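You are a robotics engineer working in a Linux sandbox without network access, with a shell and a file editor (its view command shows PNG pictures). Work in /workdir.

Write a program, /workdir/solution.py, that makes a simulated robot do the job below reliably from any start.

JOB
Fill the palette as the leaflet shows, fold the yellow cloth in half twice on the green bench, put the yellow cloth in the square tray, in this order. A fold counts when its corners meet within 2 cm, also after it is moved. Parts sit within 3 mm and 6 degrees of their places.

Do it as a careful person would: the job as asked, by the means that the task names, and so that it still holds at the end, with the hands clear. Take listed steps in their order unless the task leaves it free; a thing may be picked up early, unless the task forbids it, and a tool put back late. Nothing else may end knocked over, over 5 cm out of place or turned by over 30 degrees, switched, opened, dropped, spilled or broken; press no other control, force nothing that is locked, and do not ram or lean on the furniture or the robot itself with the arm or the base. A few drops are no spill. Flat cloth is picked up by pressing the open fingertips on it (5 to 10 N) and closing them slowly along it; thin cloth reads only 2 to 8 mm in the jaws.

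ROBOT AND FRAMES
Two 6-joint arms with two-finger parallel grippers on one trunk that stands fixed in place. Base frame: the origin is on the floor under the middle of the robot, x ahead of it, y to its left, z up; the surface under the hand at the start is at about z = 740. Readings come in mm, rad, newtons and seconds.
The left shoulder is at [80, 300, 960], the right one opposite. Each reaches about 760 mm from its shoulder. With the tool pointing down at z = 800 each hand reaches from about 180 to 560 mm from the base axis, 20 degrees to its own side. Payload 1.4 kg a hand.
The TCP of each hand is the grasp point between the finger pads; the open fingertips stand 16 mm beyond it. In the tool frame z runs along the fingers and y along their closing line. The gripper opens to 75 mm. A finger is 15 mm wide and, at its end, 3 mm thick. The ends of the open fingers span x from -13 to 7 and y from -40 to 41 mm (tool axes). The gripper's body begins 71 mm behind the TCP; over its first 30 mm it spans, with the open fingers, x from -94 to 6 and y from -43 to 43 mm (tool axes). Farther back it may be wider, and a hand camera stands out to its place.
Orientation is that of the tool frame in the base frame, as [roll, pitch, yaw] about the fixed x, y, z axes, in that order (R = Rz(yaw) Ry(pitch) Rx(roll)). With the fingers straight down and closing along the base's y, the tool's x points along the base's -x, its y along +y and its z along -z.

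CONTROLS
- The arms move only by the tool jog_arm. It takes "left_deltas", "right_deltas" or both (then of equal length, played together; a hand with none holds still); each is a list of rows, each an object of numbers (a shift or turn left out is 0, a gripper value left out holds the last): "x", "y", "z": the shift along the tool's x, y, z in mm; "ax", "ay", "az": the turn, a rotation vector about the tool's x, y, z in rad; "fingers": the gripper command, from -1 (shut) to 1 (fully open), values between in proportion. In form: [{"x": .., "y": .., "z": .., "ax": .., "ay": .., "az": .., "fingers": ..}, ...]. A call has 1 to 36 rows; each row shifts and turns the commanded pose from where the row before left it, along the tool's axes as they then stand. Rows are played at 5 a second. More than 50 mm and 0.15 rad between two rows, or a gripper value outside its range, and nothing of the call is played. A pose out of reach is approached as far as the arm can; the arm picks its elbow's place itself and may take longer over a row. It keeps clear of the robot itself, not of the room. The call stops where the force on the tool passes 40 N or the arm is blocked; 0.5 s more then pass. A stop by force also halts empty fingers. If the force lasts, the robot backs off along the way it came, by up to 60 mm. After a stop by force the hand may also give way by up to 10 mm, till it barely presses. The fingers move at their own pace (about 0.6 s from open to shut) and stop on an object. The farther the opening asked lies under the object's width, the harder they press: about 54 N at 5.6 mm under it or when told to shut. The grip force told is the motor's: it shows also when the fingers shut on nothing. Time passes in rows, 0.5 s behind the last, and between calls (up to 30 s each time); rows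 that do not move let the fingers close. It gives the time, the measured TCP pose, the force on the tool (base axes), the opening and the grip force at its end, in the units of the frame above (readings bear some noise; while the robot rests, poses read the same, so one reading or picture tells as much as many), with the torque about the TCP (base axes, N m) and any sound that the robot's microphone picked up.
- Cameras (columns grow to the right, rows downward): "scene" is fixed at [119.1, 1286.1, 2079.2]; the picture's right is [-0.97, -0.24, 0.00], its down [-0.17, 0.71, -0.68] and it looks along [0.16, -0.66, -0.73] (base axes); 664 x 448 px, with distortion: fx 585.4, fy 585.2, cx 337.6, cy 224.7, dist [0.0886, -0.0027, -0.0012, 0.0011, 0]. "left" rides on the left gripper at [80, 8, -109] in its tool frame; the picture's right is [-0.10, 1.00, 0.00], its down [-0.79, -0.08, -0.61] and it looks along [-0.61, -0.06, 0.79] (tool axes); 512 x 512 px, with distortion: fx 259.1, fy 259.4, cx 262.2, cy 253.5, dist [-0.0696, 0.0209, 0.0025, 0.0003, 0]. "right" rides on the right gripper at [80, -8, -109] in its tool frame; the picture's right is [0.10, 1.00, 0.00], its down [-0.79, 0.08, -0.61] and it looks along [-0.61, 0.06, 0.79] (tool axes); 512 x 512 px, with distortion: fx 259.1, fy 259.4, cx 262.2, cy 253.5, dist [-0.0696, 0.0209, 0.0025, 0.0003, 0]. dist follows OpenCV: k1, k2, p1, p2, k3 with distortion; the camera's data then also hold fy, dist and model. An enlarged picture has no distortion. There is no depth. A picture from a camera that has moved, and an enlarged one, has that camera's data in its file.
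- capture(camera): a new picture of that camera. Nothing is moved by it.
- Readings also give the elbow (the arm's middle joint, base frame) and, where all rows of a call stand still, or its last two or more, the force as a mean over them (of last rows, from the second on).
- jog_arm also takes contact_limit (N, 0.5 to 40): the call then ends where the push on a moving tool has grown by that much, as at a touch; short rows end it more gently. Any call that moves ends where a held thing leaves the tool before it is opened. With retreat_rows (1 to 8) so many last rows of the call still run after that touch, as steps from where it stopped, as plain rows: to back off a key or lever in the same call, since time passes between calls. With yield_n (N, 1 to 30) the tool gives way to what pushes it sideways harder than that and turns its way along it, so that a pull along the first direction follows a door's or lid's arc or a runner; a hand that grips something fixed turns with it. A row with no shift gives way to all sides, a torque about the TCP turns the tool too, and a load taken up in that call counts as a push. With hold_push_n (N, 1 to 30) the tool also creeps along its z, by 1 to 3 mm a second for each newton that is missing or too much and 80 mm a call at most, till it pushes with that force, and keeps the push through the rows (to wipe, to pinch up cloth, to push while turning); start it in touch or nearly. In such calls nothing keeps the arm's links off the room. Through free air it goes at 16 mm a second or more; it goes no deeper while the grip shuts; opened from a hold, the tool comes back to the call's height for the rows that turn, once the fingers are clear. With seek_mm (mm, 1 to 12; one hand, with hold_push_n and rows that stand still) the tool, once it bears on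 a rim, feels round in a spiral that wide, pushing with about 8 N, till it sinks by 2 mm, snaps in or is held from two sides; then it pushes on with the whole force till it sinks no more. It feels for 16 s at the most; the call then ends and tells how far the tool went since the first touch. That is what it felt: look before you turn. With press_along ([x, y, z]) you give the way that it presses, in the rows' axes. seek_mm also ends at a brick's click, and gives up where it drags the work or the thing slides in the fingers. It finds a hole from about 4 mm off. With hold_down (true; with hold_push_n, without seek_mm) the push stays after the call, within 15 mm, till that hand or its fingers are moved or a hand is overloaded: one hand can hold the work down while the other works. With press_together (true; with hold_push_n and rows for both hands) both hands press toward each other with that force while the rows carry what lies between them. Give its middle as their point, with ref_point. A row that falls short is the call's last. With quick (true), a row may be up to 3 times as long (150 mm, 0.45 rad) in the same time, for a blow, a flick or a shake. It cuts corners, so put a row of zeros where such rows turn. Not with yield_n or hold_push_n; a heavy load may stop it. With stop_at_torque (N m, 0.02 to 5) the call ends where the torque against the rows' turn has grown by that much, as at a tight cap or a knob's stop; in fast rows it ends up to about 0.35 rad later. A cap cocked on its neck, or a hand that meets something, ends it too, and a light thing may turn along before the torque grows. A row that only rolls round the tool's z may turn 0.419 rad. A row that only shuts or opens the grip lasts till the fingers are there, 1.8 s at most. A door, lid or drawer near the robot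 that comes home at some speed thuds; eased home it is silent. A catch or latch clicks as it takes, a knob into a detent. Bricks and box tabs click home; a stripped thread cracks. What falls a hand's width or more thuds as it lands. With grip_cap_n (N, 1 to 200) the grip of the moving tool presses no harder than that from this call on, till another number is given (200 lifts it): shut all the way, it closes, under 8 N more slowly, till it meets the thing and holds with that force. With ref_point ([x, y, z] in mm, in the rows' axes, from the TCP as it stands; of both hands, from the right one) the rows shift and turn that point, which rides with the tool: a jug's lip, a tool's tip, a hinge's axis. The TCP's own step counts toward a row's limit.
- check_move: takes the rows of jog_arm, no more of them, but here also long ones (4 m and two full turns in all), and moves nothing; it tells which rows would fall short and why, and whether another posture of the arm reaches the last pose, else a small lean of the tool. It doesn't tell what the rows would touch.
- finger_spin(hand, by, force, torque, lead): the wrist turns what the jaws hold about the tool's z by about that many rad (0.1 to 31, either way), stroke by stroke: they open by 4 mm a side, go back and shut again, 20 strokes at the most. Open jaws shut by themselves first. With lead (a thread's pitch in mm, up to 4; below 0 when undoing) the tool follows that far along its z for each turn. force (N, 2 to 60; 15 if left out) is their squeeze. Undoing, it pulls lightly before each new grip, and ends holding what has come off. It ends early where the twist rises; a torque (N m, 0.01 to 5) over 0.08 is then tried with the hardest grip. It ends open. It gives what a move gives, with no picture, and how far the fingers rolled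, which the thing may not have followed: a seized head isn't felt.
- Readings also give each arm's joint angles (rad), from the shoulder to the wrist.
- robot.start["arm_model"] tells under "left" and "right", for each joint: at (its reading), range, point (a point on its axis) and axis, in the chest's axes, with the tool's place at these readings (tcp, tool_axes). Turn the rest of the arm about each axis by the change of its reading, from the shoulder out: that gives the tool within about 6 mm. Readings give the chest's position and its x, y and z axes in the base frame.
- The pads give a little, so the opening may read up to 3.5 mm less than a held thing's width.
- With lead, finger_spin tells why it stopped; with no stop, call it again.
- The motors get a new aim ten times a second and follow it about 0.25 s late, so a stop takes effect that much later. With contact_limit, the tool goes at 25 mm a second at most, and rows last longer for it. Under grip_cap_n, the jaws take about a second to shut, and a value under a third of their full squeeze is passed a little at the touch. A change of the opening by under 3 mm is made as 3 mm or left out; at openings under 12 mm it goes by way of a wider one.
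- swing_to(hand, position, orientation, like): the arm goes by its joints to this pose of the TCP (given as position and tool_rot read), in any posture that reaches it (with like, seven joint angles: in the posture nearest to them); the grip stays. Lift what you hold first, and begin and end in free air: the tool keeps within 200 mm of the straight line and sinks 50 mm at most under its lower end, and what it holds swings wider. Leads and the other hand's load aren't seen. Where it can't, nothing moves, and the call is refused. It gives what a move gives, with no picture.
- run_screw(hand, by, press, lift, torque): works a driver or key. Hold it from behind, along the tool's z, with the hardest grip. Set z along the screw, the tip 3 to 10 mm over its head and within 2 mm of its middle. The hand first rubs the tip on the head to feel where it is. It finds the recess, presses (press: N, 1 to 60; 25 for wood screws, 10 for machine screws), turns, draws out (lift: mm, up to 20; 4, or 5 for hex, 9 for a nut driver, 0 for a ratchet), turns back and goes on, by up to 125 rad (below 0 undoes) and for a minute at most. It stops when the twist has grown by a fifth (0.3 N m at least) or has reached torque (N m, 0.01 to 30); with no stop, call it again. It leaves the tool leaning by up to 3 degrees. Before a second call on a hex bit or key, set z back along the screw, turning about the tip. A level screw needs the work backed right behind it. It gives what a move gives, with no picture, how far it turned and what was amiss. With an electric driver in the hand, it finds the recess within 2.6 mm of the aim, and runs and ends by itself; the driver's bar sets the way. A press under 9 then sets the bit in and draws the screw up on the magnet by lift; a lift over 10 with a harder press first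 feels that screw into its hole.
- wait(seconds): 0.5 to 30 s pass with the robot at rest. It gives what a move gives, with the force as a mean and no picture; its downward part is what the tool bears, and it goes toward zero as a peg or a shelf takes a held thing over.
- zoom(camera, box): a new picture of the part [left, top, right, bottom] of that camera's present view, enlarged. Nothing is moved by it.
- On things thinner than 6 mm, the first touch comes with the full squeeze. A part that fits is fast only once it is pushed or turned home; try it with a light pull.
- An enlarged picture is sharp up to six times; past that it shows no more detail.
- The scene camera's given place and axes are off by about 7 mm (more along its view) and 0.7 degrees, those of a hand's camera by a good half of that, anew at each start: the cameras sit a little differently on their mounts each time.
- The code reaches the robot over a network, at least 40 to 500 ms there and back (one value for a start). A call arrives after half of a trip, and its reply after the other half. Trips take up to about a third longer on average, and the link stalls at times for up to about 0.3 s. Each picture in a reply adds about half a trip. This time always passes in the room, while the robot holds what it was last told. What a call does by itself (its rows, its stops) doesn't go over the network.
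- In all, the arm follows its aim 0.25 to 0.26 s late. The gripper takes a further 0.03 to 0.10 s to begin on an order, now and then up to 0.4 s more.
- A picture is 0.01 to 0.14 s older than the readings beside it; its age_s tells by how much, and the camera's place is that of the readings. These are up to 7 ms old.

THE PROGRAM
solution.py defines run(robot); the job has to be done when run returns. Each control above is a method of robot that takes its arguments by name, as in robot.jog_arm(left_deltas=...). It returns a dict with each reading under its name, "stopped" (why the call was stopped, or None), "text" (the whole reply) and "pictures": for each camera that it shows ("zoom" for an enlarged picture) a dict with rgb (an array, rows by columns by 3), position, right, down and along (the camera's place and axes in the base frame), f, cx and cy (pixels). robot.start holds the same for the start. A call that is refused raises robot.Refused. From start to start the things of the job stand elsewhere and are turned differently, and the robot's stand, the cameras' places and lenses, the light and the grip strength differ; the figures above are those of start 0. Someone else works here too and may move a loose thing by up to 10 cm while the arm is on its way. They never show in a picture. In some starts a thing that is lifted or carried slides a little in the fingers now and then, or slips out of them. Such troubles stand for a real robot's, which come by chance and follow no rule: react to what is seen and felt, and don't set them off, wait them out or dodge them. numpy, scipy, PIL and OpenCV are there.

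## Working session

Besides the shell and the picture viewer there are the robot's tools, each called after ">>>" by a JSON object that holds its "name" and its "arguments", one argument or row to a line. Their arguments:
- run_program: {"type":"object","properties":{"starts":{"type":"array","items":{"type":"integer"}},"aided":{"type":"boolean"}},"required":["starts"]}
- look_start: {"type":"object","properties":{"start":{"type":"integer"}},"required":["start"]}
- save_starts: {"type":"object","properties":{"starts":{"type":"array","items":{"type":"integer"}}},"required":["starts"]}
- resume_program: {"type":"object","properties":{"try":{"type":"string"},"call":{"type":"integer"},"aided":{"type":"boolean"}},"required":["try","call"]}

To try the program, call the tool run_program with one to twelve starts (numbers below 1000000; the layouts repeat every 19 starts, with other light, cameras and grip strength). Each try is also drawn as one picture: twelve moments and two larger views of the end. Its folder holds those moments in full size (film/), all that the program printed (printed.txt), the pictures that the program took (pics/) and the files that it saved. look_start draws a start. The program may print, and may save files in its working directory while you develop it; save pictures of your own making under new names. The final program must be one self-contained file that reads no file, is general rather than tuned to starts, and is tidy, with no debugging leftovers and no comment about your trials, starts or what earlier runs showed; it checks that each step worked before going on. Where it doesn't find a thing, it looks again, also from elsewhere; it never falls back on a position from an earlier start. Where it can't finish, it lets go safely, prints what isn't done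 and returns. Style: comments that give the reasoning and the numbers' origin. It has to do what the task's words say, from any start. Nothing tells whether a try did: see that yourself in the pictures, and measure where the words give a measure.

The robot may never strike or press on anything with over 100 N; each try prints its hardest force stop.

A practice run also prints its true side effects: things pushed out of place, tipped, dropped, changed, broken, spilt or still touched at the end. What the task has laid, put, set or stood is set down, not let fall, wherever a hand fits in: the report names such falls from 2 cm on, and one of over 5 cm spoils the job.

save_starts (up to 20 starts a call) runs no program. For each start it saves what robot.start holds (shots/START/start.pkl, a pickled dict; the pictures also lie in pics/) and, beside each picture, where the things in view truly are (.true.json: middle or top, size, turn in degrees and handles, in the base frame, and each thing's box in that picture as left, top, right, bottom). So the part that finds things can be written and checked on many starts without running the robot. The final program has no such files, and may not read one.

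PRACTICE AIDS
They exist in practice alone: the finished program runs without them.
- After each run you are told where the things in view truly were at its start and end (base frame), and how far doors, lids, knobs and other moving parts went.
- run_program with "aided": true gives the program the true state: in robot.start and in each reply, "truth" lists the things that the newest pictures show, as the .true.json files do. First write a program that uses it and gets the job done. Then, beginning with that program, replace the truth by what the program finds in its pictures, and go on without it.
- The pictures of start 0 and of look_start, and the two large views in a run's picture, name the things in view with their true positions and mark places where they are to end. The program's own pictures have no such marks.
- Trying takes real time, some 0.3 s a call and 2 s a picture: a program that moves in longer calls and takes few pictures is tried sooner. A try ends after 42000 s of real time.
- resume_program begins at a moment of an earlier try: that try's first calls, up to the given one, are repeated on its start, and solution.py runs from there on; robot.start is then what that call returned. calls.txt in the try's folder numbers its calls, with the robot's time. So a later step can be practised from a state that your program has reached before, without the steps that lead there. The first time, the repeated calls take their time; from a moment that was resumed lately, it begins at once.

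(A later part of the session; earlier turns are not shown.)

```bash
cd /workdir; cat src/50_tray.py src/60_clothsee.py; cat exp/tr.py; cat exp/ortho.py; ls runs | tail -30
```

```text
# ------------------------------------------------------------------ the tray

TRAY_HALF, TRAY_WALL = 110.0, 6.0
TRAY_FLOOR, TRAY_TOP = BENCH + 5, BENCH + 30


def find_tray(views):
    """The tray's pose at the height of its floor, turned by less than 45 degrees."""
    def shape(x, y):
        out = np.maximum(abs(x), abs(y)) - TRAY_HALF
        band, around = (out > -18) & (out < 0), (out >= 0) & (out < 18)
        return band / band.sum() - around / around.sum()

    # Upright walls stand where the pictures show wood both at their foot and at their top.
    grid = Bench.grid
    wood, other = np.zeros((2,) + grid.shape)
    for view in views:
        green, wooden, _ = materials(view)
        wood += view.from_above(wooden, grid, TRAY_TOP)
        other += np.maximum(view.from_above(green, grid, BENCH), view.from_above(green, grid, TRAY_TOP))
    score, T = match_shape(np.clip(wood, 0, 1) * np.clip(1 - other, 0, 1), grid, shape, 185, np.arange(-45, 45, 1.5) * DEG)
    if score < 0.55:
        raise Disturbed("the tray is nowhere to be seen")
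    return shifted(T, UP * TRAY_FLOOR)


def slide_tray(rig, bench, tray, goal):
    """Takes the tray by its right wall, and slides it along the bench to another pose: sideways first, then in or out."""
    arm = rig.right
    wall = at_height(apply(tray, [0, TRAY_WALL / 2 - TRAY_HALF, 0]), TRAY_TOP - 14)
    moves = [T @ inverse(tray) for T in (shifted(goal, [tray[0, 3] - goal[0, 3], 0, 0]), goal)]
    ways = [(cost, T) for cost, T in stances(bench, arm, wall, heading(tray[:3, 1]))
            if all(bench.allows(arm, move @ T, BENCH + 25, 0.04) for move in moves)]
    if not ways:
        raise Disturbed("the hand can't get at the tray")
    T = min(ways, key=lambda way: way[0])[1]
    rig.move(arm, above(arm), above(arm, BENCH + 90, T), shifted(T, UP * 30), opening=26)
    rig.settle({arm: shifted(T, UP * 30)}, 2, 2)
    rig.move(arm, T, step=10)
    rig.fingers([arm], 0)
    held = 2 < arm.width < 10
    if held:
        rig.move(arm, *[move @ T for move in moves], step=15)
    rig.fingers([arm], 22)
    rig.move(arm, shifted(arm.pose, UP * 30), above(arm), step=25)
    if not held:
        raise Disturbed("the jaws didn't close on the tray")


# ------------------------------------------------------------------ seeing the cloth

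SIDE = 308.0           # of the square cloth, measured on pictures of it spread out
CLOTH_TOP = BENCH + 1.5


class Tip:
    """A point of the cloth's outline in one picture, as it would lie if it were flat on the bench."""

    def __init__(self, view, one, other):
        """`one` and `other` are the outline's points on its two sides, from the tip outward."""
        lines = []
        for side in (one[3:], other[3:]):
            middle = side.mean(0)
            along = np.linalg.svd(side - middle)[2][0]
            lines.append((middle, along * np.sign(along @ (side[-1] - side[0]))))
        (a, self.first), (b, self.second) = lines
        meet = a + self.first * np.linalg.lstsq(np.column_stack([self.first, -self.second]), b - a, rcond=None)[0][0]
        self.blunt = norm(meet - one[0])
        self.bent = max(np.std(np.cross(side - middle, along)[:, 2]) for side, (middle, along) in zip((one[3:], other[3:]), lines))
        self.point = meet if self.blunt < 3 else one[0]
        self.inward = unit(self.first + self.second)
        self.angle = np.arccos(np.clip(self.first @ self.second, -1, 1))
        self.view = view
        # A real corner that lies flat is square, straight to 0.25 mm and sharp to 1.5 mm; the end of a fold is rounder.
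        self.doubt = (abs(self.angle - np.pi / 2) / (35 * DEG) + max(0, self.bent - 0.25) / 0.5 + max(0, self.blunt - 1.5) / 1.5)


def tips_in(view, reach=22):
    """The pointed parts of the cloth's outline, each judged by `reach` mm on both sides."""
    yellow = cv2.morphologyEx(materials(view)[2].astype(np.uint8), cv2.MORPH_OPEN, np.ones((2, 2), np.uint8))
    clear = cv2.erode(view.clear_of_hand().astype(np.uint8), np.ones((5, 5), np.uint8), borderValue=0)
    tips = []
    for contour in cv2.findContours(yellow, cv2.RETR_EXTERNAL, cv2.CHAIN_APPROX_NONE)[0]:
        if cv2.contourArea(contour) < 1000:
            continue
        pixels = ndimage.gaussian_filter1d(contour[:, 0].astype(float), 1.0, axis=0, mode="wrap")
        points = view.on_plane(pixels, CLOTH_TOP)
        run = np.r_[0, np.cumsum(norm(np.diff(points, axis=0)))]
        steps = np.arange(0, run[-1], 1.0)
        free = np.interp(steps, run, sample(clear, pixels)) > 0.99
        points = np.column_stack([np.interp(steps, run, column) for column in points.T])
        sense = np.sign(np.cross(points, np.roll(points, -1, axis=0))[:, 2].sum())
        turn = 0
        for span in (reach // 3, reach):
            back, ahead = points - np.roll(points, span, axis=0), np.roll(points, -span, axis=0) - points
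            turn = turn + sense * np.arctan2(np.cross(back, ahead)[:, 2], (back * ahead).sum(1)) / 2
        peaks = (turn == ndimage.maximum_filter1d(turn, reach, mode="wrap")) & (turn > 45 * DEG)
        for index in np.flatnonzero(peaks & ndimage.minimum_filter1d(free, reach + 1, mode="wrap")):
            sides = [(index + way * np.arange(reach)) % len(points) for way in (-1, 1)]
            tips.append(Tip(view, *(points[side[free[side]]] for side in sides)))
    return tips


def crossing(sightings):
    """Where the rays (view, point on the bench) meet, and by how much they miss that place."""
    across = [np.eye(3) - np.outer(ray, ray) for ray in (unit(point - view.pose[:3, 3]) for view, point in sightings)]
    points = [point for _, point in sightings]
    lowest = 0.003 * np.outer(UP, UP)  # a lone ray ends on the bench
    meet = np.linalg.solve(sum(across) + lowest, sum(A @ point for A, point in zip(across, points)) + lowest @ points[0])
    return meet, max(norm(A @ (meet - point)) for A, point in zip(across, points))


class Corner:
    """Where the rays to some tips meet, and how doubtful it is that a real corner lies flat there."""

    def __init__(self, tips):
        self.point, self.miss = crossing([(tip.view, tip.point) for tip in tips])
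        self.height = self.point[2] - CLOTH_TOP
        self.inward = unit(sum(tip.inward for tip in tips))
        lone = len({tip.view.arm for tip in tips}) == 1
        self.doubt = np.median([tip.doubt for tip in tips]) + max(0, self.height - 6) / 15 + 0.7 * lone
        self.point[2] = BENCH


class End:
    """A place to take the cloth by: a `flat` corner, or else something pointed. Its merit tells how likely a corner is in it."""

    def __init__(self, point, inward, merit, flat=False, height=0.0):
        self.point, self.inward, self.merit, self.flat, self.height = point, inward, merit, flat, max(height, 0)


class Cloth:
    """The cloth as pictures from several places show it."""

    grid = Grid((100, -600), (800, 600), 2.0)

    def __init__(self, views):
        grid = self.grid
        yellow, other = np.zeros((2,) + grid.shape)
        for view in views:
            mask = ndimage.binary_fill_holes(materials(view)[2])
            yellow += view.from_above(mask, grid, CLOTH_TOP)
            other += view.from_above(view.clear_of_hand(4) & ~mask, grid, CLOTH_TOP)
        self.mask = ndimage.binary_fill_holes(largest_part(ndimage.binary_opening(yellow > other + 0.4, iterations=2)))
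        self.points = grid.points(BENCH)[self.mask]
        self.area = len(self.points) * grid.cell ** 2
        if self.area < 4000:
            raise Disturbed("the cloth is nowhere to be seen")
        self.middle = self.points.mean(0)
        self.whole = (yellow + other)[ndimage.binary_dilation(self.mask, iterations=2)].min() > 0.3
        to_cloth = depth_inside(~self.mask, grid.cell)
        tips = sorted((tip for view in views for tip in tips_in(view) if grid.sample(to_cloth, tip.point[None])[0] < 25), key=lambda tip: tip.doubt)
        self.corners = []
        while tips:
            same = [tips.pop(0)]
            for tip in sorted(tips, key=lambda tip: norm(tip.point - same[0].point)):
                joined = Corner(same + [tip])
                if all(tip.view is not each.view for each in same) and tip.inward @ same[0].inward > 0.6 and joined.miss < 5 and -12 < joined.height < 50:
                    same.append(tip)
                    tips.remove(tip)
            if all(norm(Corner(same).point - corner.point) > 12 for corner in self.corners):
                self.corners.append(Corner(same))

    def frame(self):
        """The corners of the smallest rectangle round the cloth: near right, far right, far left, near left."""
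        box = np.array([at_height(xy, BENCH) for xy in cv2.boxPoints(cv2.minAreaRect(self.points[:, :2].astype(np.float32)))])
        return np.array(sorted(box, key=lambda corner: heading(corner - box.mean(0))))

    def lies_as(self, length, width):
        """Whether the outline fills a rectangle of about that size; the round of a fold adds some millimetres."""
        frame = self.frame()
        sides = np.sort(norm(frame[:2] - frame[1:3]))
        return np.abs(sides - [width + 5, length + 5]).max() < 25 and self.area > 0.8 * sides.prod()

    def corner_near(self, point, within):
        return min((corner for corner in self.corners if norm(corner.point - point) < within), key=lambda corner: corner.doubt, default=None)

    def ends(self):
        """Flat corners, the narrow lobes that the corners of a heap roll up into, and what else is pointed."""
        grid, places, ends = self.grid, self.grid.points(BENCH), []
        # A disc of 30 mm radius that is moved about in the outline gets within 13 mm of a square corner.
        core = depth_inside(self.mask, grid.cell) > 30
        beyond = (depth_inside(~core, grid.cell) - 30) * self.mask
        labels, count = ndimage.label(beyond > 4)
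        for cell in ndimage.maximum_position(beyond, labels, range(1, count + 1)):
            if beyond[cell] > 15 and core.any():
                point = places[cell]
                last = places[(labels == labels[cell]) & (beyond > beyond[cell] - 15)].mean(0)
                inward = unit(min(places[core], key=lambda place: norm(place - last)) - last)
                ends.append(End(last + inward * ((point - last) @ inward), inward, min(beyond[cell], 45) / 30))
        for corner in self.corners:
            wedge = corner.point + 55 * np.array([level(heading(corner.inward) + turn) for turn in (-0.5, 0, 0.5)])
            flat = corner.doubt < 2 and grid.sample(self.mask, wedge).min() > 0.5
            merit = np.interp(corner.doubt, [0.6, 2, 6], [1.5, 0.6, 0.2]) if flat else np.interp(corner.doubt, [2, 6], [0.5, 0.2])
            rivals = [end for end in ends if norm(end.point - corner.point) < 35]
            if all(end.merit < merit for end in rivals):
                ends = [end for end in ends if end not in rivals] + [End(corner.point, corner.inward, merit, flat, corner.height)]
        return ends


def see_cloth(rig, middle):
    """Both hands look down on the cloth, on its near part and on its far part."""
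    draw_back(rig)
    for _ in range(3):
        views = []
        for x in np.clip(middle[0] + np.array([-105, 10]), [255, 300], [400, 470]):
            places = {arm: np.array([x, np.clip(middle[1], -130, 130) + arm.side * 150, 1000]) for arm in rig.arms}
            rig.move_both({arm: [leaning(arm, place, 0.0)] for arm, place in places.items()}, opening=JAW)
            views += [rig.look(arm, middle, 470) for arm in rig.arms]
        cloth = Cloth(views)
        if cloth.whole and norm(cloth.middle - middle) < 110:
            break
        middle = cloth.middle
    return cloth


def yellow_near(view, point, reach):
    """The places level with a point, and within a reach of it, at which a picture shows the nearest piece of cloth."""
    grid, z = Grid(point - reach, point + reach, 0.6), max(point[2], CLOTH_TOP)
    places = grid.points(z)
    distance = norm(places - point)
    yellow = ndimage.binary_opening(view.from_above(materials(view)[2], grid, z) > 0.5, iterations=2) & (distance < reach)
    labels, _ = ndimage.label(yellow)
    return places[yellow & (labels == labels.flat[np.where(yellow, distance, np.inf).argmin()])]


def outermost(view, point, outward, reach, band=np.inf):
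    """The cloth's last point along a direction, near a point and within a band about the line through it; or None."""
    places = yellow_near(view, point, reach)
    places = places[abs((places - point) @ np.cross(UP, outward)) < band]
    if len(places) < 50:
        return None
    along = places @ outward
    last = places[along > along.max() - 0.7].mean(0)
    return last if norm(last - point) < reach - 4 else None
def tilt_of(arm,way):
    y=arm.pose[:3,1]; return np.arcsin(y[2]*np.sign(y@way))/DEG
def pose_for(F,arm,p,way,tilt,yaw=None,lean=None):
    "fingertips at p, closing along way, outer finger lower by tilt degrees"
    c=[(cost if lean is None else abs(np.arcsin(T[:3,2]@level(yaw_of(T)))-lean),T) for cost,T in stances(F.bench,arm,p,heading(way)) if yaw is None or level(yaw_of(T))@level(yaw)>0]
    c=[(k,pitched(T,-way,tilt*DEG)) for k,T in c]
    return min([(k,T) for k,T in c if arm.slack(shifted(T,UP*40))>0.04],key=lambda x:x[0])[1]
def trial(F,arm,point,way,opening=40,force=9,h=2.0,top=12,steps=(0,),beyond=6,follow=0.0,yaw=None,lean=None,corner=None,drop=True):
    "point: on the rim; h: how much lower the outer finger is kept (mm), up to `top` degrees"
    rig=F.rig; tilt=lambda w:min(top,np.arctan2(h,w+3)/DEG); pos=lambda p:pose_for(F,arm,p,way,tilt(opening),yaw,lean)
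    T=pos(point+way*(opening/2-beyond))
    rig.move(arm,above(arm,BENCH+70),above(arm,BENCH+70,T),above(arm,BENCH+42,T),opening=opening)
    view=rig.look(arm,point,170); rim=outermost(view,point,-way,45,8) if beyond is not None else point
    T=pos(point+way*((rim-point)@way+opening/2-beyond)); before=own()
    def rep(tag,pic=True):
        note('   ',tag,'slid',tips_of(arm.pose)-tips_of(T),'tilt %.1f'%tilt_of(arm,way),'w',arm.width,'F',arm.force,(own()-before).astype(int).tolist(),'log',len(LOG))
        if pic: rig.moved=False; rig.look(arm,tips_of(arm.pose),130)
    note('TRIAL',arm.name,point,rim,'open',opening,'force',force,'h',h,'top',top,'follow',follow,'lean',round(np.arccos(-T[2,2]),2),'yaw',round(yaw_of(T)/DEG),'log',len(LOG)-1)
    over=shifted(T,UP*14); rig.move(arm,over,step=20); rig.settle({arm:over},1.5,1)
    rig.play({arm:[shifted(T,-UP*2)]},step=6,loaded=True)
    down=[float(v) for v in T[:3,:3].T@-UP]; axis=T[:3,:3].T@np.cross(UP,-way); inw=T[:3,:3].T@way
    row=lambda w,turn=0,go=0:dict(zip(('ax','ay','az','x','y','z','fingers'),map(float,[*(axis*turn*DEG),*(inw*go),finger_command(w)])))
    rig.send({arm:[row(opening)]*8},hold_push_n=force,press_along=down); rep('pressed',False)
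    w=opening; now=tilt_of(arm,way)
    for to in steps:
        rows=[row(w,tilt(w)-now),row(w)] if w==opening else []; now=tilt(w)
        for v in np.linspace(w,to,int((w-to)/4)+1)[1:]:
            rows.append(row(v,tilt(v)-now,follow*(w-v)/2)); now=tilt(v); w=v
        rig.send({arm:rows+[row(w)]},hold_push_n=force,press_along=down,ref_point=[0.,0.,16.]); rep('shut',to>0)
    arm.opening,arm.aim=0,arm.read; start=at_height(tips_of(arm.pose),BENCH)
    rig.move(arm,above(arm,BENCH+35,shifted(arm.pose,way*5)),step=15); rep('up'); note('    held',[p for p in apply(inverse(arm.pose),own()).astype(int).tolist() if norm(np.array(p))<90])
    if drop:
        rig.move(arm,shifted(arm.pose,-UP*24-way*5),step=12); F.let_go([arm]); report('    after')
"ortho.py RUNNO tag ids x0 x1 y0 y1 cell cols starts : rectified views with true corners (up = toward the robot's far side)"
import sys,pickle,os; sys.path.insert(0,'/workdir/exp')
import numpy as np,cv2
G={}; exec(compile(open('/workdir/solution.py').read(),'solution.py','exec'),G); globals().update(G)
def load(run,s):
    L=pickle.load(open(f'/workdir/runs/{int(run):03d}_start{s}/log.pkl','rb')); st=pickle.load(open(f'/workdir/shots/{s}/start.pkl','rb'))
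    arms={n:Arm(n,st) for n in ('left','right')}
    def mk(l):
        a=arms[l['cam']]; a.given_mount=l['given']; a.set_errors(l['errors']); a.white_balance=l['wb']; a.read=l['read']; a.width=l['width']; return View(l['pic'],a)
    return L,mk
def ortho(v,l,box,cell,z=744,marks=True):
    g=Grid(box[::2],box[1::2],cell); im=v.from_above(v.rgb,g,z).astype('u1')[:,:,::-1].copy()
    if marks:
        for i,c in enumerate(l['truth']['yellow cloth']['own_corners']):
            p=g.cells(v.on_plane(v.project(np.array(c,float)),z)); cv2.circle(im,tuple(int(x) for x in p),3,[(255,0,0),(0,0,255),(255,0,255),(255,255,255)][i],1)
    return np.ascontiguousarray(im.transpose(1,0,2)[::-1,::-1])
if __name__=='__main__':
    run_,tag,ids,x0,x1,y0,y1,cell,cols,starts=sys.argv[1:]; ims=[]
    for s in starts.split(','):
        L,mk=load(run_,s); have=[i for i,l in enumerate(L) if l['tag']==tag and l['cam']!='scene']
        for k in eval(ids):
            if -len(have)<=k<len(have):
                l=L[have[k]]; im=ortho(mk(l),l,np.array([x0,x1,y0,y1],float),float(cell)); cv2.putText(im,f's{s} {have[k]} {l["cam"][0]}',(3,14),0,.5,(255,255,255),1); ims.append(im)
    c=int(cols); ims+=[ims[0]*0]*(-len(ims)%c); cv2.imwrite('/workdir/v/a.png',np.vstack([np.hstack(ims[i:i+c]) for i in range(0,len(ims),c)]))
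029_start3
029_start7
029_start9
030_start21
031_start21
032_start21
033_start0
033_start10
033_start12
033_start14
033_start19
033_start2
033_start21
033_start28
033_start4
033_start6
033_start7
033_start9
034_start0
034_start10
034_start13
034_start14
034_start19
034_start2
034_start21
034_start28
034_start4
034_start6
034_start7
034_start9
```

```bash
cd /workdir; cat exp/e14.py | head -120; for d in runs/023_*; do echo == $d; cat $d/printed.txt | head -8 | cut -c1-200; done
```

```text
ORDER=[0,2,3,7,9,10,13,14,16,17,19,21]; N=ORDER.index(START) if START in ORDER else 0
def DEV_ENDS(arm,T,way):
    C=own()-tips_of(T); a=C@way; s=C@np.cross(UP,way); o=[]
    for sg in (-1,1):
        I=np.argsort(-sg*a)[:2]
        if abs(s[I[0]]-s[I[1]])>150: o.append(sg*np.polyval(np.polyfit(s[I],a[I],1),0))
        else: o+=list(sg*a[I])
    return np.array(o)
def DEV_MIDDLE(layers): return float(RNG.choice([40,52])),float(RNG.choice([6,9]))
INSET=[20,35][N%2]
def DEV_INSET(): return INSET
def DEV_SPEED(trial): return [22,40][(trial+N//2)%2]
def DEV_GOOD(k):
    C=own(); D=sorted(norm(C[i]-C[j]) for i in range(4) for j in range(i))
    return D[1]<15 if k==1 else D[-1]<18
def DEV_BIAS(): return [0,-20][(N//2)%2]
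def DEV_PITCH(): return [0,0.5][(N//3)%2]
def DEV_EDGE(attempt): return [(12,50,0.12,2.8),(36,46,0,5.5)][(N+attempt//2)%2]
def DEV_HIGH(): return [70,110][(N//2)%2]
def DEV_SIDE_LOOK(rig,p):
    L=rig.left; T=camera_on(L,hand_down(-1.2,0.45),p,330,(0,0))
    if L.slack(T)>0.05: rig.move(L,T); rig.look(L,p,300); rig.move(L,parked(L))
def flat(F):
    c=F.cloth; f=c.frame(); S=norm(f-np.roll(f,1,0)); C=own(); E=norm(C-np.roll(C,1,0))
    return S.min()>285 and S.max()<335 and c.area>0.85*SIDE**2 and np.sort(E)[1]>270 and abs(wrap(heading(f[1]-f[0])))<0.35
def main(rig,pal):
    LIMIT[:]=[480,4,3000]; F=Folder(rig,pal); L,R=rig.arms
    if START>=19:
        t=time.time(); [rig.wait(30) for _ in range(10)]; LIMIT[0]+=300; note('waited',time.time()-t); LIMIT[2]+=400
    TAG[0]='room'; F.make_room()
    mid=F.bench.grid.points(BENCH)[F.bench.cloth].mean(0)
    for k in range(4):
        TAG[0]=f'spread{k}'; see(F,mid); mid=F.place; c={}
        if flat(F): break
        if k==3: print('not flat'); return
        try:
            g=None
            if k==0:
                l,r=[F.cloth.corner_near(at_height(p,BENCH),14) or TrueCorner(p,F.cloth.middle) for p in own()[[3,2]]]
                cost,g=F.grips_for(l,r,{(a,x):F.ways_to(a,x) for a,x in ((L,l),(R,r))}); c={L:l,R:r}; note('32 cost',cost)
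                if cost>4: g=None
            if g is None: g,c=F.best_pair(F.cloth)
            note('PAIR',[x.point[:2] for x in c.values()],[round(yaw_of(T)/DEG) for T in g.values()])
            F.spread(g,c)
        except Disturbed as e: note('TROUBLE',e); F.tried+=[x.point for x in c.values()]; F.put_down()
    TAG[0]='fold1'; F.fold_once(F.cloth.frame())
    c=see(F,F.place-[70,0,0]); D=report('FOLD1'); print('rounds',k,'fold1',np.round(D[:2]))
    if D[1]>45: return
    TAG[0]='fold2'; F.fold_again(c.frame())
    c=see(F,tips_of(R.pose)+[0,60,0]); D=report('FOLD2'); print('fold2',np.round(D[-1]))
    if D[-1]>70: return
    TAG[0]='tray'; rig.move(L,above(L),parked(L)); F.put_in_tray(c.frame())
    rig.move(R,above(R)); hover(rig,F.bench,R,F.tray[:3,3],330); rig.look(R,F.tray[:3,3],300); print('tray',np.round(report('TRAY')[-1]))
== runs/023_start0
rounds 2 fold1 [51. 83.]
real 1914 289.2
== runs/023_start10
rounds 1 fold1 [15. 50.]
real 1121 182.8
== runs/023_start13
rounds 1 fold1 [27. 46.]
real 1225 198.5
== runs/023_start14
rounds 1 fold1 [12. 20.]
fold2 44.0
tray 48.0
real 2463 346.0
== runs/023_start16
EXC Disturbed("the jaws don't catch the cloth") [('main', 2135), ('fold_once', 1918), ('pinch_middle', 1910)]
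real 2612 395.9
== runs/023_start17
not flat
real 1268 201.1
== runs/023_start19
rounds 1 fold1 [ 8. 17.]
fold2 55.0
tray 51.0
real 3052 686.4
== runs/023_start2
rounds 1 fold1 [28. 42.]
fold2 57.0
tray 51.0
real 2563 385.8
== runs/023_start21
rounds 1 fold1 [ 60. 119.]
real 2187 522.6
== runs/023_start3
not flat
real 1813 270.1
== runs/023_start7
rounds 1 fold1 [33. 39.]
fold2 58.0
tray 65.0
real 2558 387.3
== runs/023_start9
rounds 1 fold1 [14. 16.]
fold2 50.0
tray 28.0
real 1877 276.6
```

```bash
cd /workdir; for s in 10 13 14 19 9 7 2; do echo == $s; sed -n '/PAIR/,$p' runs/023_start$s/notes.txt | grep -v '^     ' | sed -n '/SEEN/,/FOLD1/p' | cut -c1-210 | tail -22; done; ls src_028; grep -n "def fold_once" -A60 runs/023_start9/solution.py 2>/dev/null | head -100; ls runs/023_start9
```

```text
== 10
  area 1.02 True [315.3 317.8 315.3 317.8] call 95 log 24 t 112.4
   ends left [158.9 152.7] true [159.6 148.2] log 24
   ends right [156.9 148.4] true [153.5 153.7] log 25
   ends left [135.5 140.5] true [137.  133.9] log 26
  MIDDLE 1 left 0 52.0 6.0 slid [ 4.6 -0.9  3.4] w 2.0 1.8 off 2.5
   ends right [137.8 122.5] true [135.7 120.4] log 27
  MIDDLE 1 right 0 52.0 6.0 slid [ 9.1 -0.3 -2.8] w 2.0 2.0 off -7.6
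   ends right [136.6 128.7] true [132.4 125.8] log 28
   ends right [107.9 110.5] true [101.7 108.2] log 29
  MIDDLE 1 right 1 52.0 6.0 slid [ 3.6 -0.9 -2.8] w 2.2 2.2 off 1.3
  hang [[250, 82, 755], [251, -191, 792], [254, -229, 798], [261, 73, 764]] d [ 17  39 266 275 304 314] 0.1 938.0
  laid [[291, 83, 754], [325, -191, 745], [341, -230, 741], [298, 74, 750]] d [ 12  42 266 276 307 317] 0.4 800.0
   log 31
  hang [[249, 84, 756], [245, -182, 789], [248, -227, 796], [262, 78, 762]] d [ 16  46 262 268 307 314] 0.1 936.0
  laid [[281, 82, 748], [320, -184, 744], [335, -229, 741], [295, 78, 745]] d [ 15  48 263 269 310 316] 0.41 799.0
   log 33
  hang [[245, 83, 755], [243, -182, 790], [246, -228, 797], [261, 76, 759]] d [ 18  47 260 267 307 314] 0.1 936.0
  laid [[280, 84, 744], [318, -180, 743], [332, -227, 741], [294, 79, 743]] d [ 15  49 260 267 308 315] 0.42 799.0
   log 35
SEEN [[281, 84, 745], [318, -179, 743], [331, -227, 741], [295, 79, 743]] d [ 15  50 259 266 308 315] 0.5 769.0
  area 0.54 True [321.  163.8 321.  163.8] call 155 log 41 t 182.8
FOLD1 [[281, 84, 745], [318, -179, 743], [331, -227, 741], [295, 79, 743]] d [ 15  50 259 266 308 315] 0.5 769.0
== 13
  MIDDLE 1 right 0 40.0 6.0 slid [ 2.  -0.5 -1.5] w 0.0 0.0 off 13.9
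   ends right [124.  150.9] true [116.2 154.3] log 27
   ends right [118.7 156.3] true [107.7 157.6] log 28
  MIDDLE 1 right 1 40.0 6.0 slid [-0.6 -0.8 -1.6] w 0.0 0.0 off 18.8
   ends right [120.7 151. ] true [111.7 153.7] log 29
   ends right [115.9 142.3] true [106.3 146.1] log 30
  MIDDLE 1 right 2 40.0 6.0 slid [ 2.  -0.6 -1.4] w 0.0 0.0 off 13.2
   ends right [117.6 140.1] true [108.6 144. ] log 31
   ends right [109.2 133.1] true [100.1 137.7] log 32
  MIDDLE 1 right 3 40.0 6.0 slid [ 0.7 -0.1 -1.5] w 2.4 2.4 off 11.9
  hang [[234, 150, 757], [255, -150, 798], [280, -136, 741], [238, 152, 769]] d [ 13  64 290 292 304 304] 0.14 917.0
  laid [[286, 153, 758], [332, -153, 742], [314, -137, 741], [307, 161, 757]] d [ 22  24 292 299 310 315] 0.45 778.0
   log 34
  hang [[236, 153, 757], [258, -149, 798], [278, -133, 742], [265, 162, 769]] d [ 33  62 289 297 306 312] 0.14 917.0
  laid [[282, 151, 756], [333, -154, 741], [272, -140, 741], [307, 161, 759]] d [ 27  63 292 304 310 317] 0.49 778.0
   log 36
  hang [[237, 153, 758], [262, -148, 796], [283, -132, 741], [272, 161, 770]] d [ 38  61 289 295 304 310] 0.14 916.0
  laid [[283, 151, 755], [334, -153, 742], [291, -139, 743], [308, 162, 759]] d [ 28  45 290 302 309 317] 0.47 778.0
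   log 38
SEEN [[283, 151, 755], [332, -153, 742], [289, -138, 744], [307, 162, 759]] d [ 27  46 289 301 308 316] 0.51 765.0
  area 0.54 True [322.3 179.3 322.3 179.3] call 167 log 44 t 198.5
FOLD1 [[283, 151, 755], [332, -153, 742], [289, -138, 744], [307, 162, 759]] d [ 27  46 289 301 308 316] 0.51 765.0
== 14
  laid [[283, 163, 747], [302, -130, 743], [301, -152, 741], [300, 157, 744]] d [ 18  22 287 294 309 316] 0.48 780.0
   log 32
  hang [[244, 162, 757], [255, -131, 777], [257, -151, 763], [249, 152, 761]] d [ 12  24 284 294 303 313] 0.09 918.0
  laid [[292, 168, 747], [303, -132, 743], [300, -152, 743], [298, 157, 744]] d [ 13  20 289 300 309 320] 0.47 779.0
   log 34
SEEN [[293, 168, 748], [303, -132, 743], [300, -152, 743], [298, 157, 745]] d [ 12  20 289 300 309 320] 0.51 758.0
  area 0.54 True [323.5 163.7 323.5 163.7] call 143 log 40 t 190.0
FOLD1 [[293, 168, 748], [303, -132, 743], [300, -152, 743], [298, 157, 745]] d [ 12  20 289 300 309 320] 0.51 758.0
SEEN [[213, -31, 741], [246, -59, 749], [230, -19, 741], [236, -17, 751]] d [12 21 29 43 44 44] 0.28 772.0
  area 0.30 True [176.7 168.7 176.7 168.7] call 190 log 53 t 263.9
FOLD2 [[213, -31, 741], [246, -59, 749], [230, -19, 741], [236, -17, 751]] d [12 21 29 43 44 44] 0.28 772.0
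  EDGE 36 46 0 slid [ 0.9  1.7 -6.9] w 3.0
  pinched [[217, -41, 741], [247, -63, 749], [233, -21, 741], [241, -19, 753]] d [15 26 35 38 45 45] 0.24 775.0
  EDGE 36 46 0 slid [-1.3  3.9 -7.2] w 3.4
  pinched [[214, -41, 741], [244, -59, 748], [231, -17, 741], [240, -15, 754]] d [16 29 36 39 45 45] 0.24 780.0
  EDGE 12 50 0.12 slid [ 0.4  3.3 -6.6] w 2.3
  pinched [[218, -45, 741], [247, -62, 749], [234, -20, 741], [244, -17, 755]] d [17 30 35 41 45 45] 0.26 769.0
  EDGE 12 50 0.12 slid [ 0.6  2.8 -6.2] w 2.3
  pinched [[215, -49, 741], [247, -67, 744], [233, -21, 742], [245, -21, 757]] d [19 33 37 44 48 48] 0.27 768.0
  wall [[211, -43, 741], [244, -61, 743], [230, -15, 742], [241, -15, 757]] d [19 34 38 44 48 48] 0.27 769.0
  laid [[211, -43, 741], [244, -61, 743], [230, -15, 742], [241, -15, 757]] d [19 34 38 44 48 48] 0.27 769.0
TRAY [[211, -43, 741], [244, -61, 743], [230, -15, 742], [241, -15, 757]] d [19 34 38 44 48 48] 0.27 769.0
== 19
  hang [[233, 47, 753], [247, -258, 766], [247, -268, 762], [256, 36, 757]] d [ 11  26 294 304 306 315] 0.11 916.0
  laid [[287, 53, 753], [292, -259, 741], [298, -267, 741], [299, 37, 752]] d [ 10  20 296 304 312 320] 0.46 779.0
   log 30
  hang [[232, 48, 752], [251, -259, 765], [253, -268, 761], [251, 35, 756]] d [ 10  23 294 303 308 317] 0.1 916.0
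  laid [[290, 53, 755], [292, -258, 741], [296, -266, 741], [298, 39, 751]] d [  9  17 297 305 311 319] 0.46 778.0
   log 32
SEEN [[289, 53, 755], [291, -258, 741], [295, -265, 741], [298, 39, 750]] d [  8  17 297 304 311 318] 0.49 758.0
  area 0.54 True [322. 162. 322. 162.] call 134 log 38 t 505.4
FOLD1 [[289, 53, 755], [291, -258, 741], [295, -265, 741], [298, 39, 750]] d [  8  17 297 304 311 318] 0.49 758.0
SEEN [[215, -160, 746], [233, -204, 741], [221, -167, 741], [237, -150, 749]] d [10 24 25 39 48 55] 0.27 779.0
  area 0.29 True [178.8 166.2 178.8 166.2] call 190 log 53 t 619.9
FOLD2 [[215, -160, 746], [233, -204, 741], [221, -167, 741], [237, -150, 749]] d [10 24 25 39 48 55] 0.27 779.0
  EDGE 12 50 0.12 slid [-5.  -1.1 -7. ] w 0.0
  pinched [[216, -168, 747], [232, -205, 742], [224, -175, 741], [239, -158, 749]] d [12 24 25 31 41 48] 0.28 767.0
  EDGE 12 50 0.12 slid [-0.2  4.8 -6.9] w 0.0
  pinched [[216, -168, 747], [232, -203, 741], [224, -176, 741], [239, -158, 748]] d [13 24 25 28 39 46] 0.28 766.0
  call 216 jog_arm stopped in row 15 (right hand): the held thing left the tool; the commanded pose is now the measured one [('stopped in row 15 (right hand)', 'the held thing left the tool; the commanded pose 
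  EDGE 36 46 0 slid [-1.8  1.2 -4.9] w 25.5
  pinched [[216, -167, 746], [229, -198, 741], [222, -173, 741], [239, -157, 750]] d [10 25 25 26 34 43] 0.27 767.0
  wall [[206, -299, 749], [219, -258, 741], [210, -244, 741], [224, -277, 752]] d [17 23 29 37 44 56] 0.18 861.0
  laid [[217, -384, 752], [231, -344, 778], [223, -345, 771], [240, -368, 759]] d [11 29 31 32 44 50] 0.25 782.0
TRAY [[216, -384, 752], [231, -343, 778], [223, -345, 771], [240, -368, 759]] d [11 30 31 33 44 51] 0.27 778.0
== 9
   ends right [136.7 142.9] true [133.9 139.3] log 31
  MIDDLE 1 right 0 40.0 9.0 slid [4.1 0.9 1.3] w 2.2 2.2 off 3.1
  hang [[226, 155, 761], [245, -151, 760], [246, -145, 760], [245, 147, 764]] d [  6  21 292 298 301 307] 0.1 915.0
  laid [[282, 158, 745], [285, -151, 743], [297, -153, 746], [307, 146, 743]] d [ 13  28 298 299 309 311] 0.48 776.0
   log 33
  hang [[228, 156, 762], [245, -151, 760], [247, -147, 760], [243, 146, 768]] d [  4  19 293 297 304 307] 0.09 917.0
  laid [[285, 159, 756], [286, -153, 741], [297, -154, 743], [301, 151, 750]] d [ 11  19 305 305 312 313] 0.48 776.0
   log 35
  hang [[228, 156, 760], [248, -152, 762], [249, -148, 761], [242, 148, 764]] d [  4  17 296 300 305 309] 0.1 917.0
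  laid [[292, 160, 759], [284, -148, 742], [297, -153, 747], [302, 151, 750]] d [ 15  16 300 304 309 313] 0.47 778.0
   log 37
SEEN [[292, 160, 759], [285, -148, 742], [297, -152, 747], [302, 151, 750]] d [ 14  16 300 303 309 312] 0.51 759.0
  area 0.55 True [322.8 164.2 322.8 164.2] call 148 log 43 t 175.9
FOLD1 [[292, 160, 759], [285, -148, 742], [297, -152, 747], [302, 151, 750]] d [ 14  16 300 303 309 312] 0.51 759.0
SEEN [[355, 5, 746], [389, -32, 741], [392, -26, 748], [369, -1, 754]] d [10 17 34 39 48 50] 0.23 780.0
  area 0.26 True [160.7 166.9 160.7 166.9] call 189 log 54 t 238.9
FOLD2 [[355, 5, 746], [389, -32, 741], [392, -26, 748], [369, -1, 754]] d [10 17 34 39 48 50] 0.23 780.0
  EDGE 12 50 0.12 slid [ 2.9  4.  -3.8] w 3.4
  pinched [[370, -6, 751], [395, -34, 741], [385, -33, 741], [384, -15, 757]] d [10 18 24 27 32 39] 0.21 779.0
  wall [[423, -69, 748], [430, -79, 741], [417, -53, 741], [429, -85, 749]] d [10 14 17 18 29 35] 0.24 819.0
  laid [[421, -230, 765], [431, -219, 774], [421, -217, 774], [425, -243, 760]] d [10 14 16 17 28 30] 0.24 799.0
TRAY [[422, -229, 766], [431, -219, 774], [421, -217, 774], [425, -241, 760]] d [10 14 14 16 27 28] 0.26 785.0
== 7
  MIDDLE 1 left 2 52.0 6.0 slid [ 2.1 -1.   3. ] w 2.8 2.8 off 0.4
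  hang [[246, 114, 800], [222, -171, 793], [296, -189, 801], [256, 95, 806]] d [ 22  77 268 286 287 307] 0.15 940.0
  laid [[333, 113, 743], [315, -176, 741], [387, -199, 748], [357, 91, 742]] d [ 33  76 270 290 292 317] 0.36 804.0
   log 34
  hang [[253, 118, 802], [231, -173, 790], [265, -187, 800], [266, 96, 803]] d [ 26  38 272 283 292 305] 0.13 939.0
  laid [[337, 127, 741], [317, -178, 741], [362, -193, 751], [353, 95, 741]] d [ 36  48 275 288 306 321] 0.37 801.0
   log 36
  hang [[253, 117, 801], [231, -176, 791], [255, -190, 800], [262, 95, 802]] d [ 24  29 273 285 294 307] 0.13 938.0
  laid [[339, 127, 741], [316, -180, 741], [352, -195, 748], [351, 98, 741]] d [ 31  40 280 293 308 322] 0.36 801.0
   log 38
SEEN [[335, 126, 741], [317, -182, 741], [352, -198, 746], [351, 97, 744]] d [ 33  39 281 295 309 324] 0.42 771.0
  area 0.45 True [324.6 143.3 324.6 143.3] call 158 log 44 t 246.4
FOLD1 [[335, 126, 741], [317, -182, 741], [352, -198, 746], [351, 97, 744]] d [ 33  39 281 295 309 324] 0.42 771.0
SEEN [[226, -90, 741], [231, -120, 741], [270, -94, 741], [262, -71, 745]] d [25 30 41 44 47 58] 0.22 791.0
  area 0.24 True [170.8 151.7 170.8 151.7] call 211 log 59 t 353.4
FOLD2 [[226, -90, 741], [231, -120, 741], [270, -94, 741], [262, -71, 745]] d [25 30 41 44 47 58] 0.22 791.0
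  call 217 jog_arm stopped in row 17 (right hand): the held thing left the tool; the commanded pose is now the measured one [('stopped in row 17 (right hand)', 'the held thing left the tool; the commanded pose 
  EDGE 36 46 0 slid [-2.3  3.6 -0.8] w 14.5
  pinched [[226, -97, 741], [231, -127, 741], [273, -100, 741], [264, -77, 746]] d [25 30 43 47 50 60] 0.2 781.0
  wall [[240, -218, 743], [241, -200, 741], [278, -201, 747], [282, -174, 751]] d [18 28 37 42 50 61] 0.14 868.0
  laid [[241, -305, 757], [243, -275, 757], [272, -277, 752], [300, -282, 766]] d [29 30 32 42 58 64] 0.21 790.0
TRAY [[240, -301, 748], [243, -275, 757], [272, -277, 752], [299, -281, 765]] d [28 29 30 40 57 65] 0.24 781.0
== 2
   log 34
  hang [[229, 178, 810], [230, -130, 773], [229, -149, 796], [264, 144, 792]] d [ 30  52 277 295 310 327] 0.14 931.0
  laid [[339, 175, 746], [300, -130, 741], [333, -153, 749], [342, 146, 744]] d [ 29  41 279 299 308 328] 0.38 792.0
   log 36
SEEN [[339, 175, 746], [298, -130, 741], [331, -154, 749], [342, 147, 744]] d [ 28  42 280 301 308 329] 0.5 769.0
  area 0.54 True [332. 174. 332. 174.] call 145 log 42 t 193.1
FOLD1 [[339, 175, 746], [298, -130, 741], [331, -154, 749], [342, 147, 744]] d [ 28  42 280 301 308 329] 0.5 769.0
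SEEN [[217, 16, 743], [208, -32, 741], [225, 6, 741], [244, 12, 743]] d [13 20 27 42 49 57] 0.26 783.0
  area 0.27 True [172.3 165.2 172.3 165.2] call 216 log 59 t 298.8
FOLD2 [[217, 16, 743], [208, -32, 741], [225, 6, 741], [244, 12, 743]] d [13 20 27 42 49 57] 0.26 783.0
  EDGE 36 46 0 slid [ 2.6  2.4 -5.5] w 2.9
  pinched [[219, 8, 747], [202, -34, 741], [225, 7, 741], [244, 13, 747]] d [ 9 21 25 46 47 63] 0.24 777.0
  call 230 jog_arm stopped in row 20 (right hand): the held thing left the tool; the commanded pose is now the measured one [('stopped in row 20 (right hand)', 'the held thing left the tool; the commanded pose 
  EDGE 36 46 0 slid [-0.5  8.  -3.5] w 4.4
  pinched [[218, 15, 748], [201, -25, 741], [225, 15, 741], [243, 21, 747]] d [10 20 26 44 47 63] 0.24 782.0
  EDGE 12 50 0.12 slid [ 2.6  7.9 -4.9] w 0.0
  pinched [[208, 2, 743], [200, -38, 741], [224, 2, 741], [241, 8, 746]] d [16 19 34 41 47 62] 0.26 777.0
  EDGE 12 50 0.12 slid [ 5.3  5.6 -4.3] w 2.9
  pinched [[199, -23, 741], [199, -44, 741], [223, -7, 741], [240, -2, 749]] d [19 21 29 44 47 59] 0.25 793.0
  wall [[196, -140, 742], [198, -137, 741], [210, -111, 741], [226, -101, 751]] d [ 4 21 29 32 47 50] 0.22 837.0
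  laid [[219, -279, 750], [216, -258, 752], [238, -248, 748], [256, -243, 761]] d [21 23 24 36 44 53] 0.24 808.0
TRAY [[218, -276, 751], [216, -258, 752], [238, -248, 748], [255, -242, 759]] d [18 21 24 35 43 51] 0.27 781.0
10_base.py
20_view.py
30_calib.py
35_bench.py
40_pans.py
45_fill.py
50_tray.py
60_clothsee.py
70_fold.py
1912:    def fold_once(self, frame):
1913-        """Lifts the flat cloth by the middles of its left and right edges, and lays it down doubled."""
1914-        rig = self.rig
1915-        ends = {rig.left: (frame[2] + frame[3]) / 2, rig.right: (frame[0] + frame[1]) / 2}
1916-        leftward = unit(ends[rig.left] - ends[rig.right])
1917-        grips = {arm: on_tips(end - arm.side * leftward * DEV_INSET(), hand_down(heading(-arm.side * leftward), 0.1)) for arm, end in ends.items()}
1918-        self.pinch_middle(grips, np.cross(leftward, UP), {rig.left: (-200, -5), rig.right: (5, 200)}, 1)
1919-        half, end = self.span() / 2 + 1, self.place[0] - 10
1920-        rig.move_both({arm: [above(arm, BENCH + 110, arm.pose)] for arm in rig.arms}, step=25)
1921-        for trial in range(3):
1922-            self.carry((end - 30, half, BENCH + 160, 0.1), (end - 166, half, BENCH + 160, 0.1))
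1923-            report('  hang'); trial or scene_at(rig, np.array([end - 166, self.place[1], BENCH + 90]), 420)
1924-            self.carry(*[(end - back, half, BENCH + up, 0.1) for back, up in LAYING], step=DEV_SPEED(trial))
1925-            report('  laid'); note('   log', len(LOG)); [rig.look(arm) for arm in rig.arms]
1926-            if DEV_GOOD(1): break
1927-        self.let_go(rig.arms)
1928-
1929-    def trailing(self, tips, way, pitch):
1930-        """The right hand's pose with its fingertips at a point, drawing the cloth along `way`."""
1931-        arm = self.rig.right
1932-        for lean in np.arange(0, 1.0, 0.05):
1933-            T = on_tips(tips, hand_down(heading(way) + np.pi / 2, lean, heading(tips - arm.base)))
1934-            T = on_tips(tips, rot(np.cross(UP, way) * pitch) @ T[:3, :3])
1935-            if arm.slack(T) > 0.06:
1936-                return T
1937-        raise Disturbed("a point is out of reach")
1938-
1939-    def fold_again(self, frame):
1940-        """Lifts the doubled cloth by its middle, and lays it down in front of the tray with the new fold toward it."""
1941-        rig, arm = self.rig, self.rig.right
1942-        rightward = unit(frame[0] + frame[1] - frame[2] - frame[3])
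1943-        middle = frame.mean(0) + np.cross(UP, rightward) * DEV_BIAS()
1944-        rig.move(rig.left, above(rig.left), parked(rig.left))
1945-        self.pinch_middle({arm: self.trailing(middle, rightward, 0)}, rightward, {arm: (-50, 50)}, 2)
1946-        way = -self.tray[:3, 1]
1947-        end = at_height(self.tray[:3, 3] - way * (TRAY_HALF + 75), BENCH)
1948-        rig.move(arm, self.trailing(at_height(tips_of(arm.pose), BENCH + 160), rightward, 0), step=25)
1949-        pitch = DEV_PITCH()
1950-        for trial in range(3):
1951-            rig.move(arm, self.trailing(end - way * 60 + UP * 165, way, 0), self.trailing(end - way * 166 + UP * 165, way, 0), step=25)
1952-            report('  hang'); trial or (scene_at(rig, tips_of(arm.pose) - UP * 70, 380), DEV_SIDE_LOOK(rig, tips_of(arm.pose) - UP * 80))
1953-            rig.move(arm, *[self.trailing(end - way * back + UP * (up + 3), way, pitch * (1 - up / 145)) for back, up in LAYING], step=DEV_SPEED(trial))
1954-            report('  laid'); note('   log', len(LOG)); rig.look(arm)
1955-            if DEV_GOOD(2): break
1956-        self.let_go([arm])
1957-
1958-    def put_in_tray(self, frame):
1959-        """Takes the folded cloth by its last fold, and draws it over the tray's wall."""
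1960-        rig, arm = self.rig, self.rig.right
1961-        ahead = unit(frame[0] + frame[1] - frame[2] - frame[3])
1962-        edge = (frame[0] + frame[1]) / 2
1963-        for attempt in range(4):
1964-            inside, opening, tilt, least = DEV_EDGE(attempt)
1965-            T = self.trailing(edge - ahead * inside + UP * 8, ahead, -tilt)
1966-            rig.move(arm, above(arm, BENCH + 70), above(arm, BENCH + 70, T), opening=opening)
1967-            pinch(rig, {arm: T}, opening, PRESS)
1968-            note('  EDGE', inside, opening, tilt, 'slid', tips_of(arm.pose) - tips_of(T), 'w', arm.width); report('  pinched'); rig.look(arm)
1969-            if arm.width > least:
1970-                break
1971-            self.let_go([arm])
1972-        way, start, high = -self.tray[:3, 1], tips_of(arm.pose), DEV_HIGH()
calls.txt
film
film.png
log.pkl
notes.txt
pics
printed.txt
solution.py
state.pkl
trace.txt
trials.txt
```

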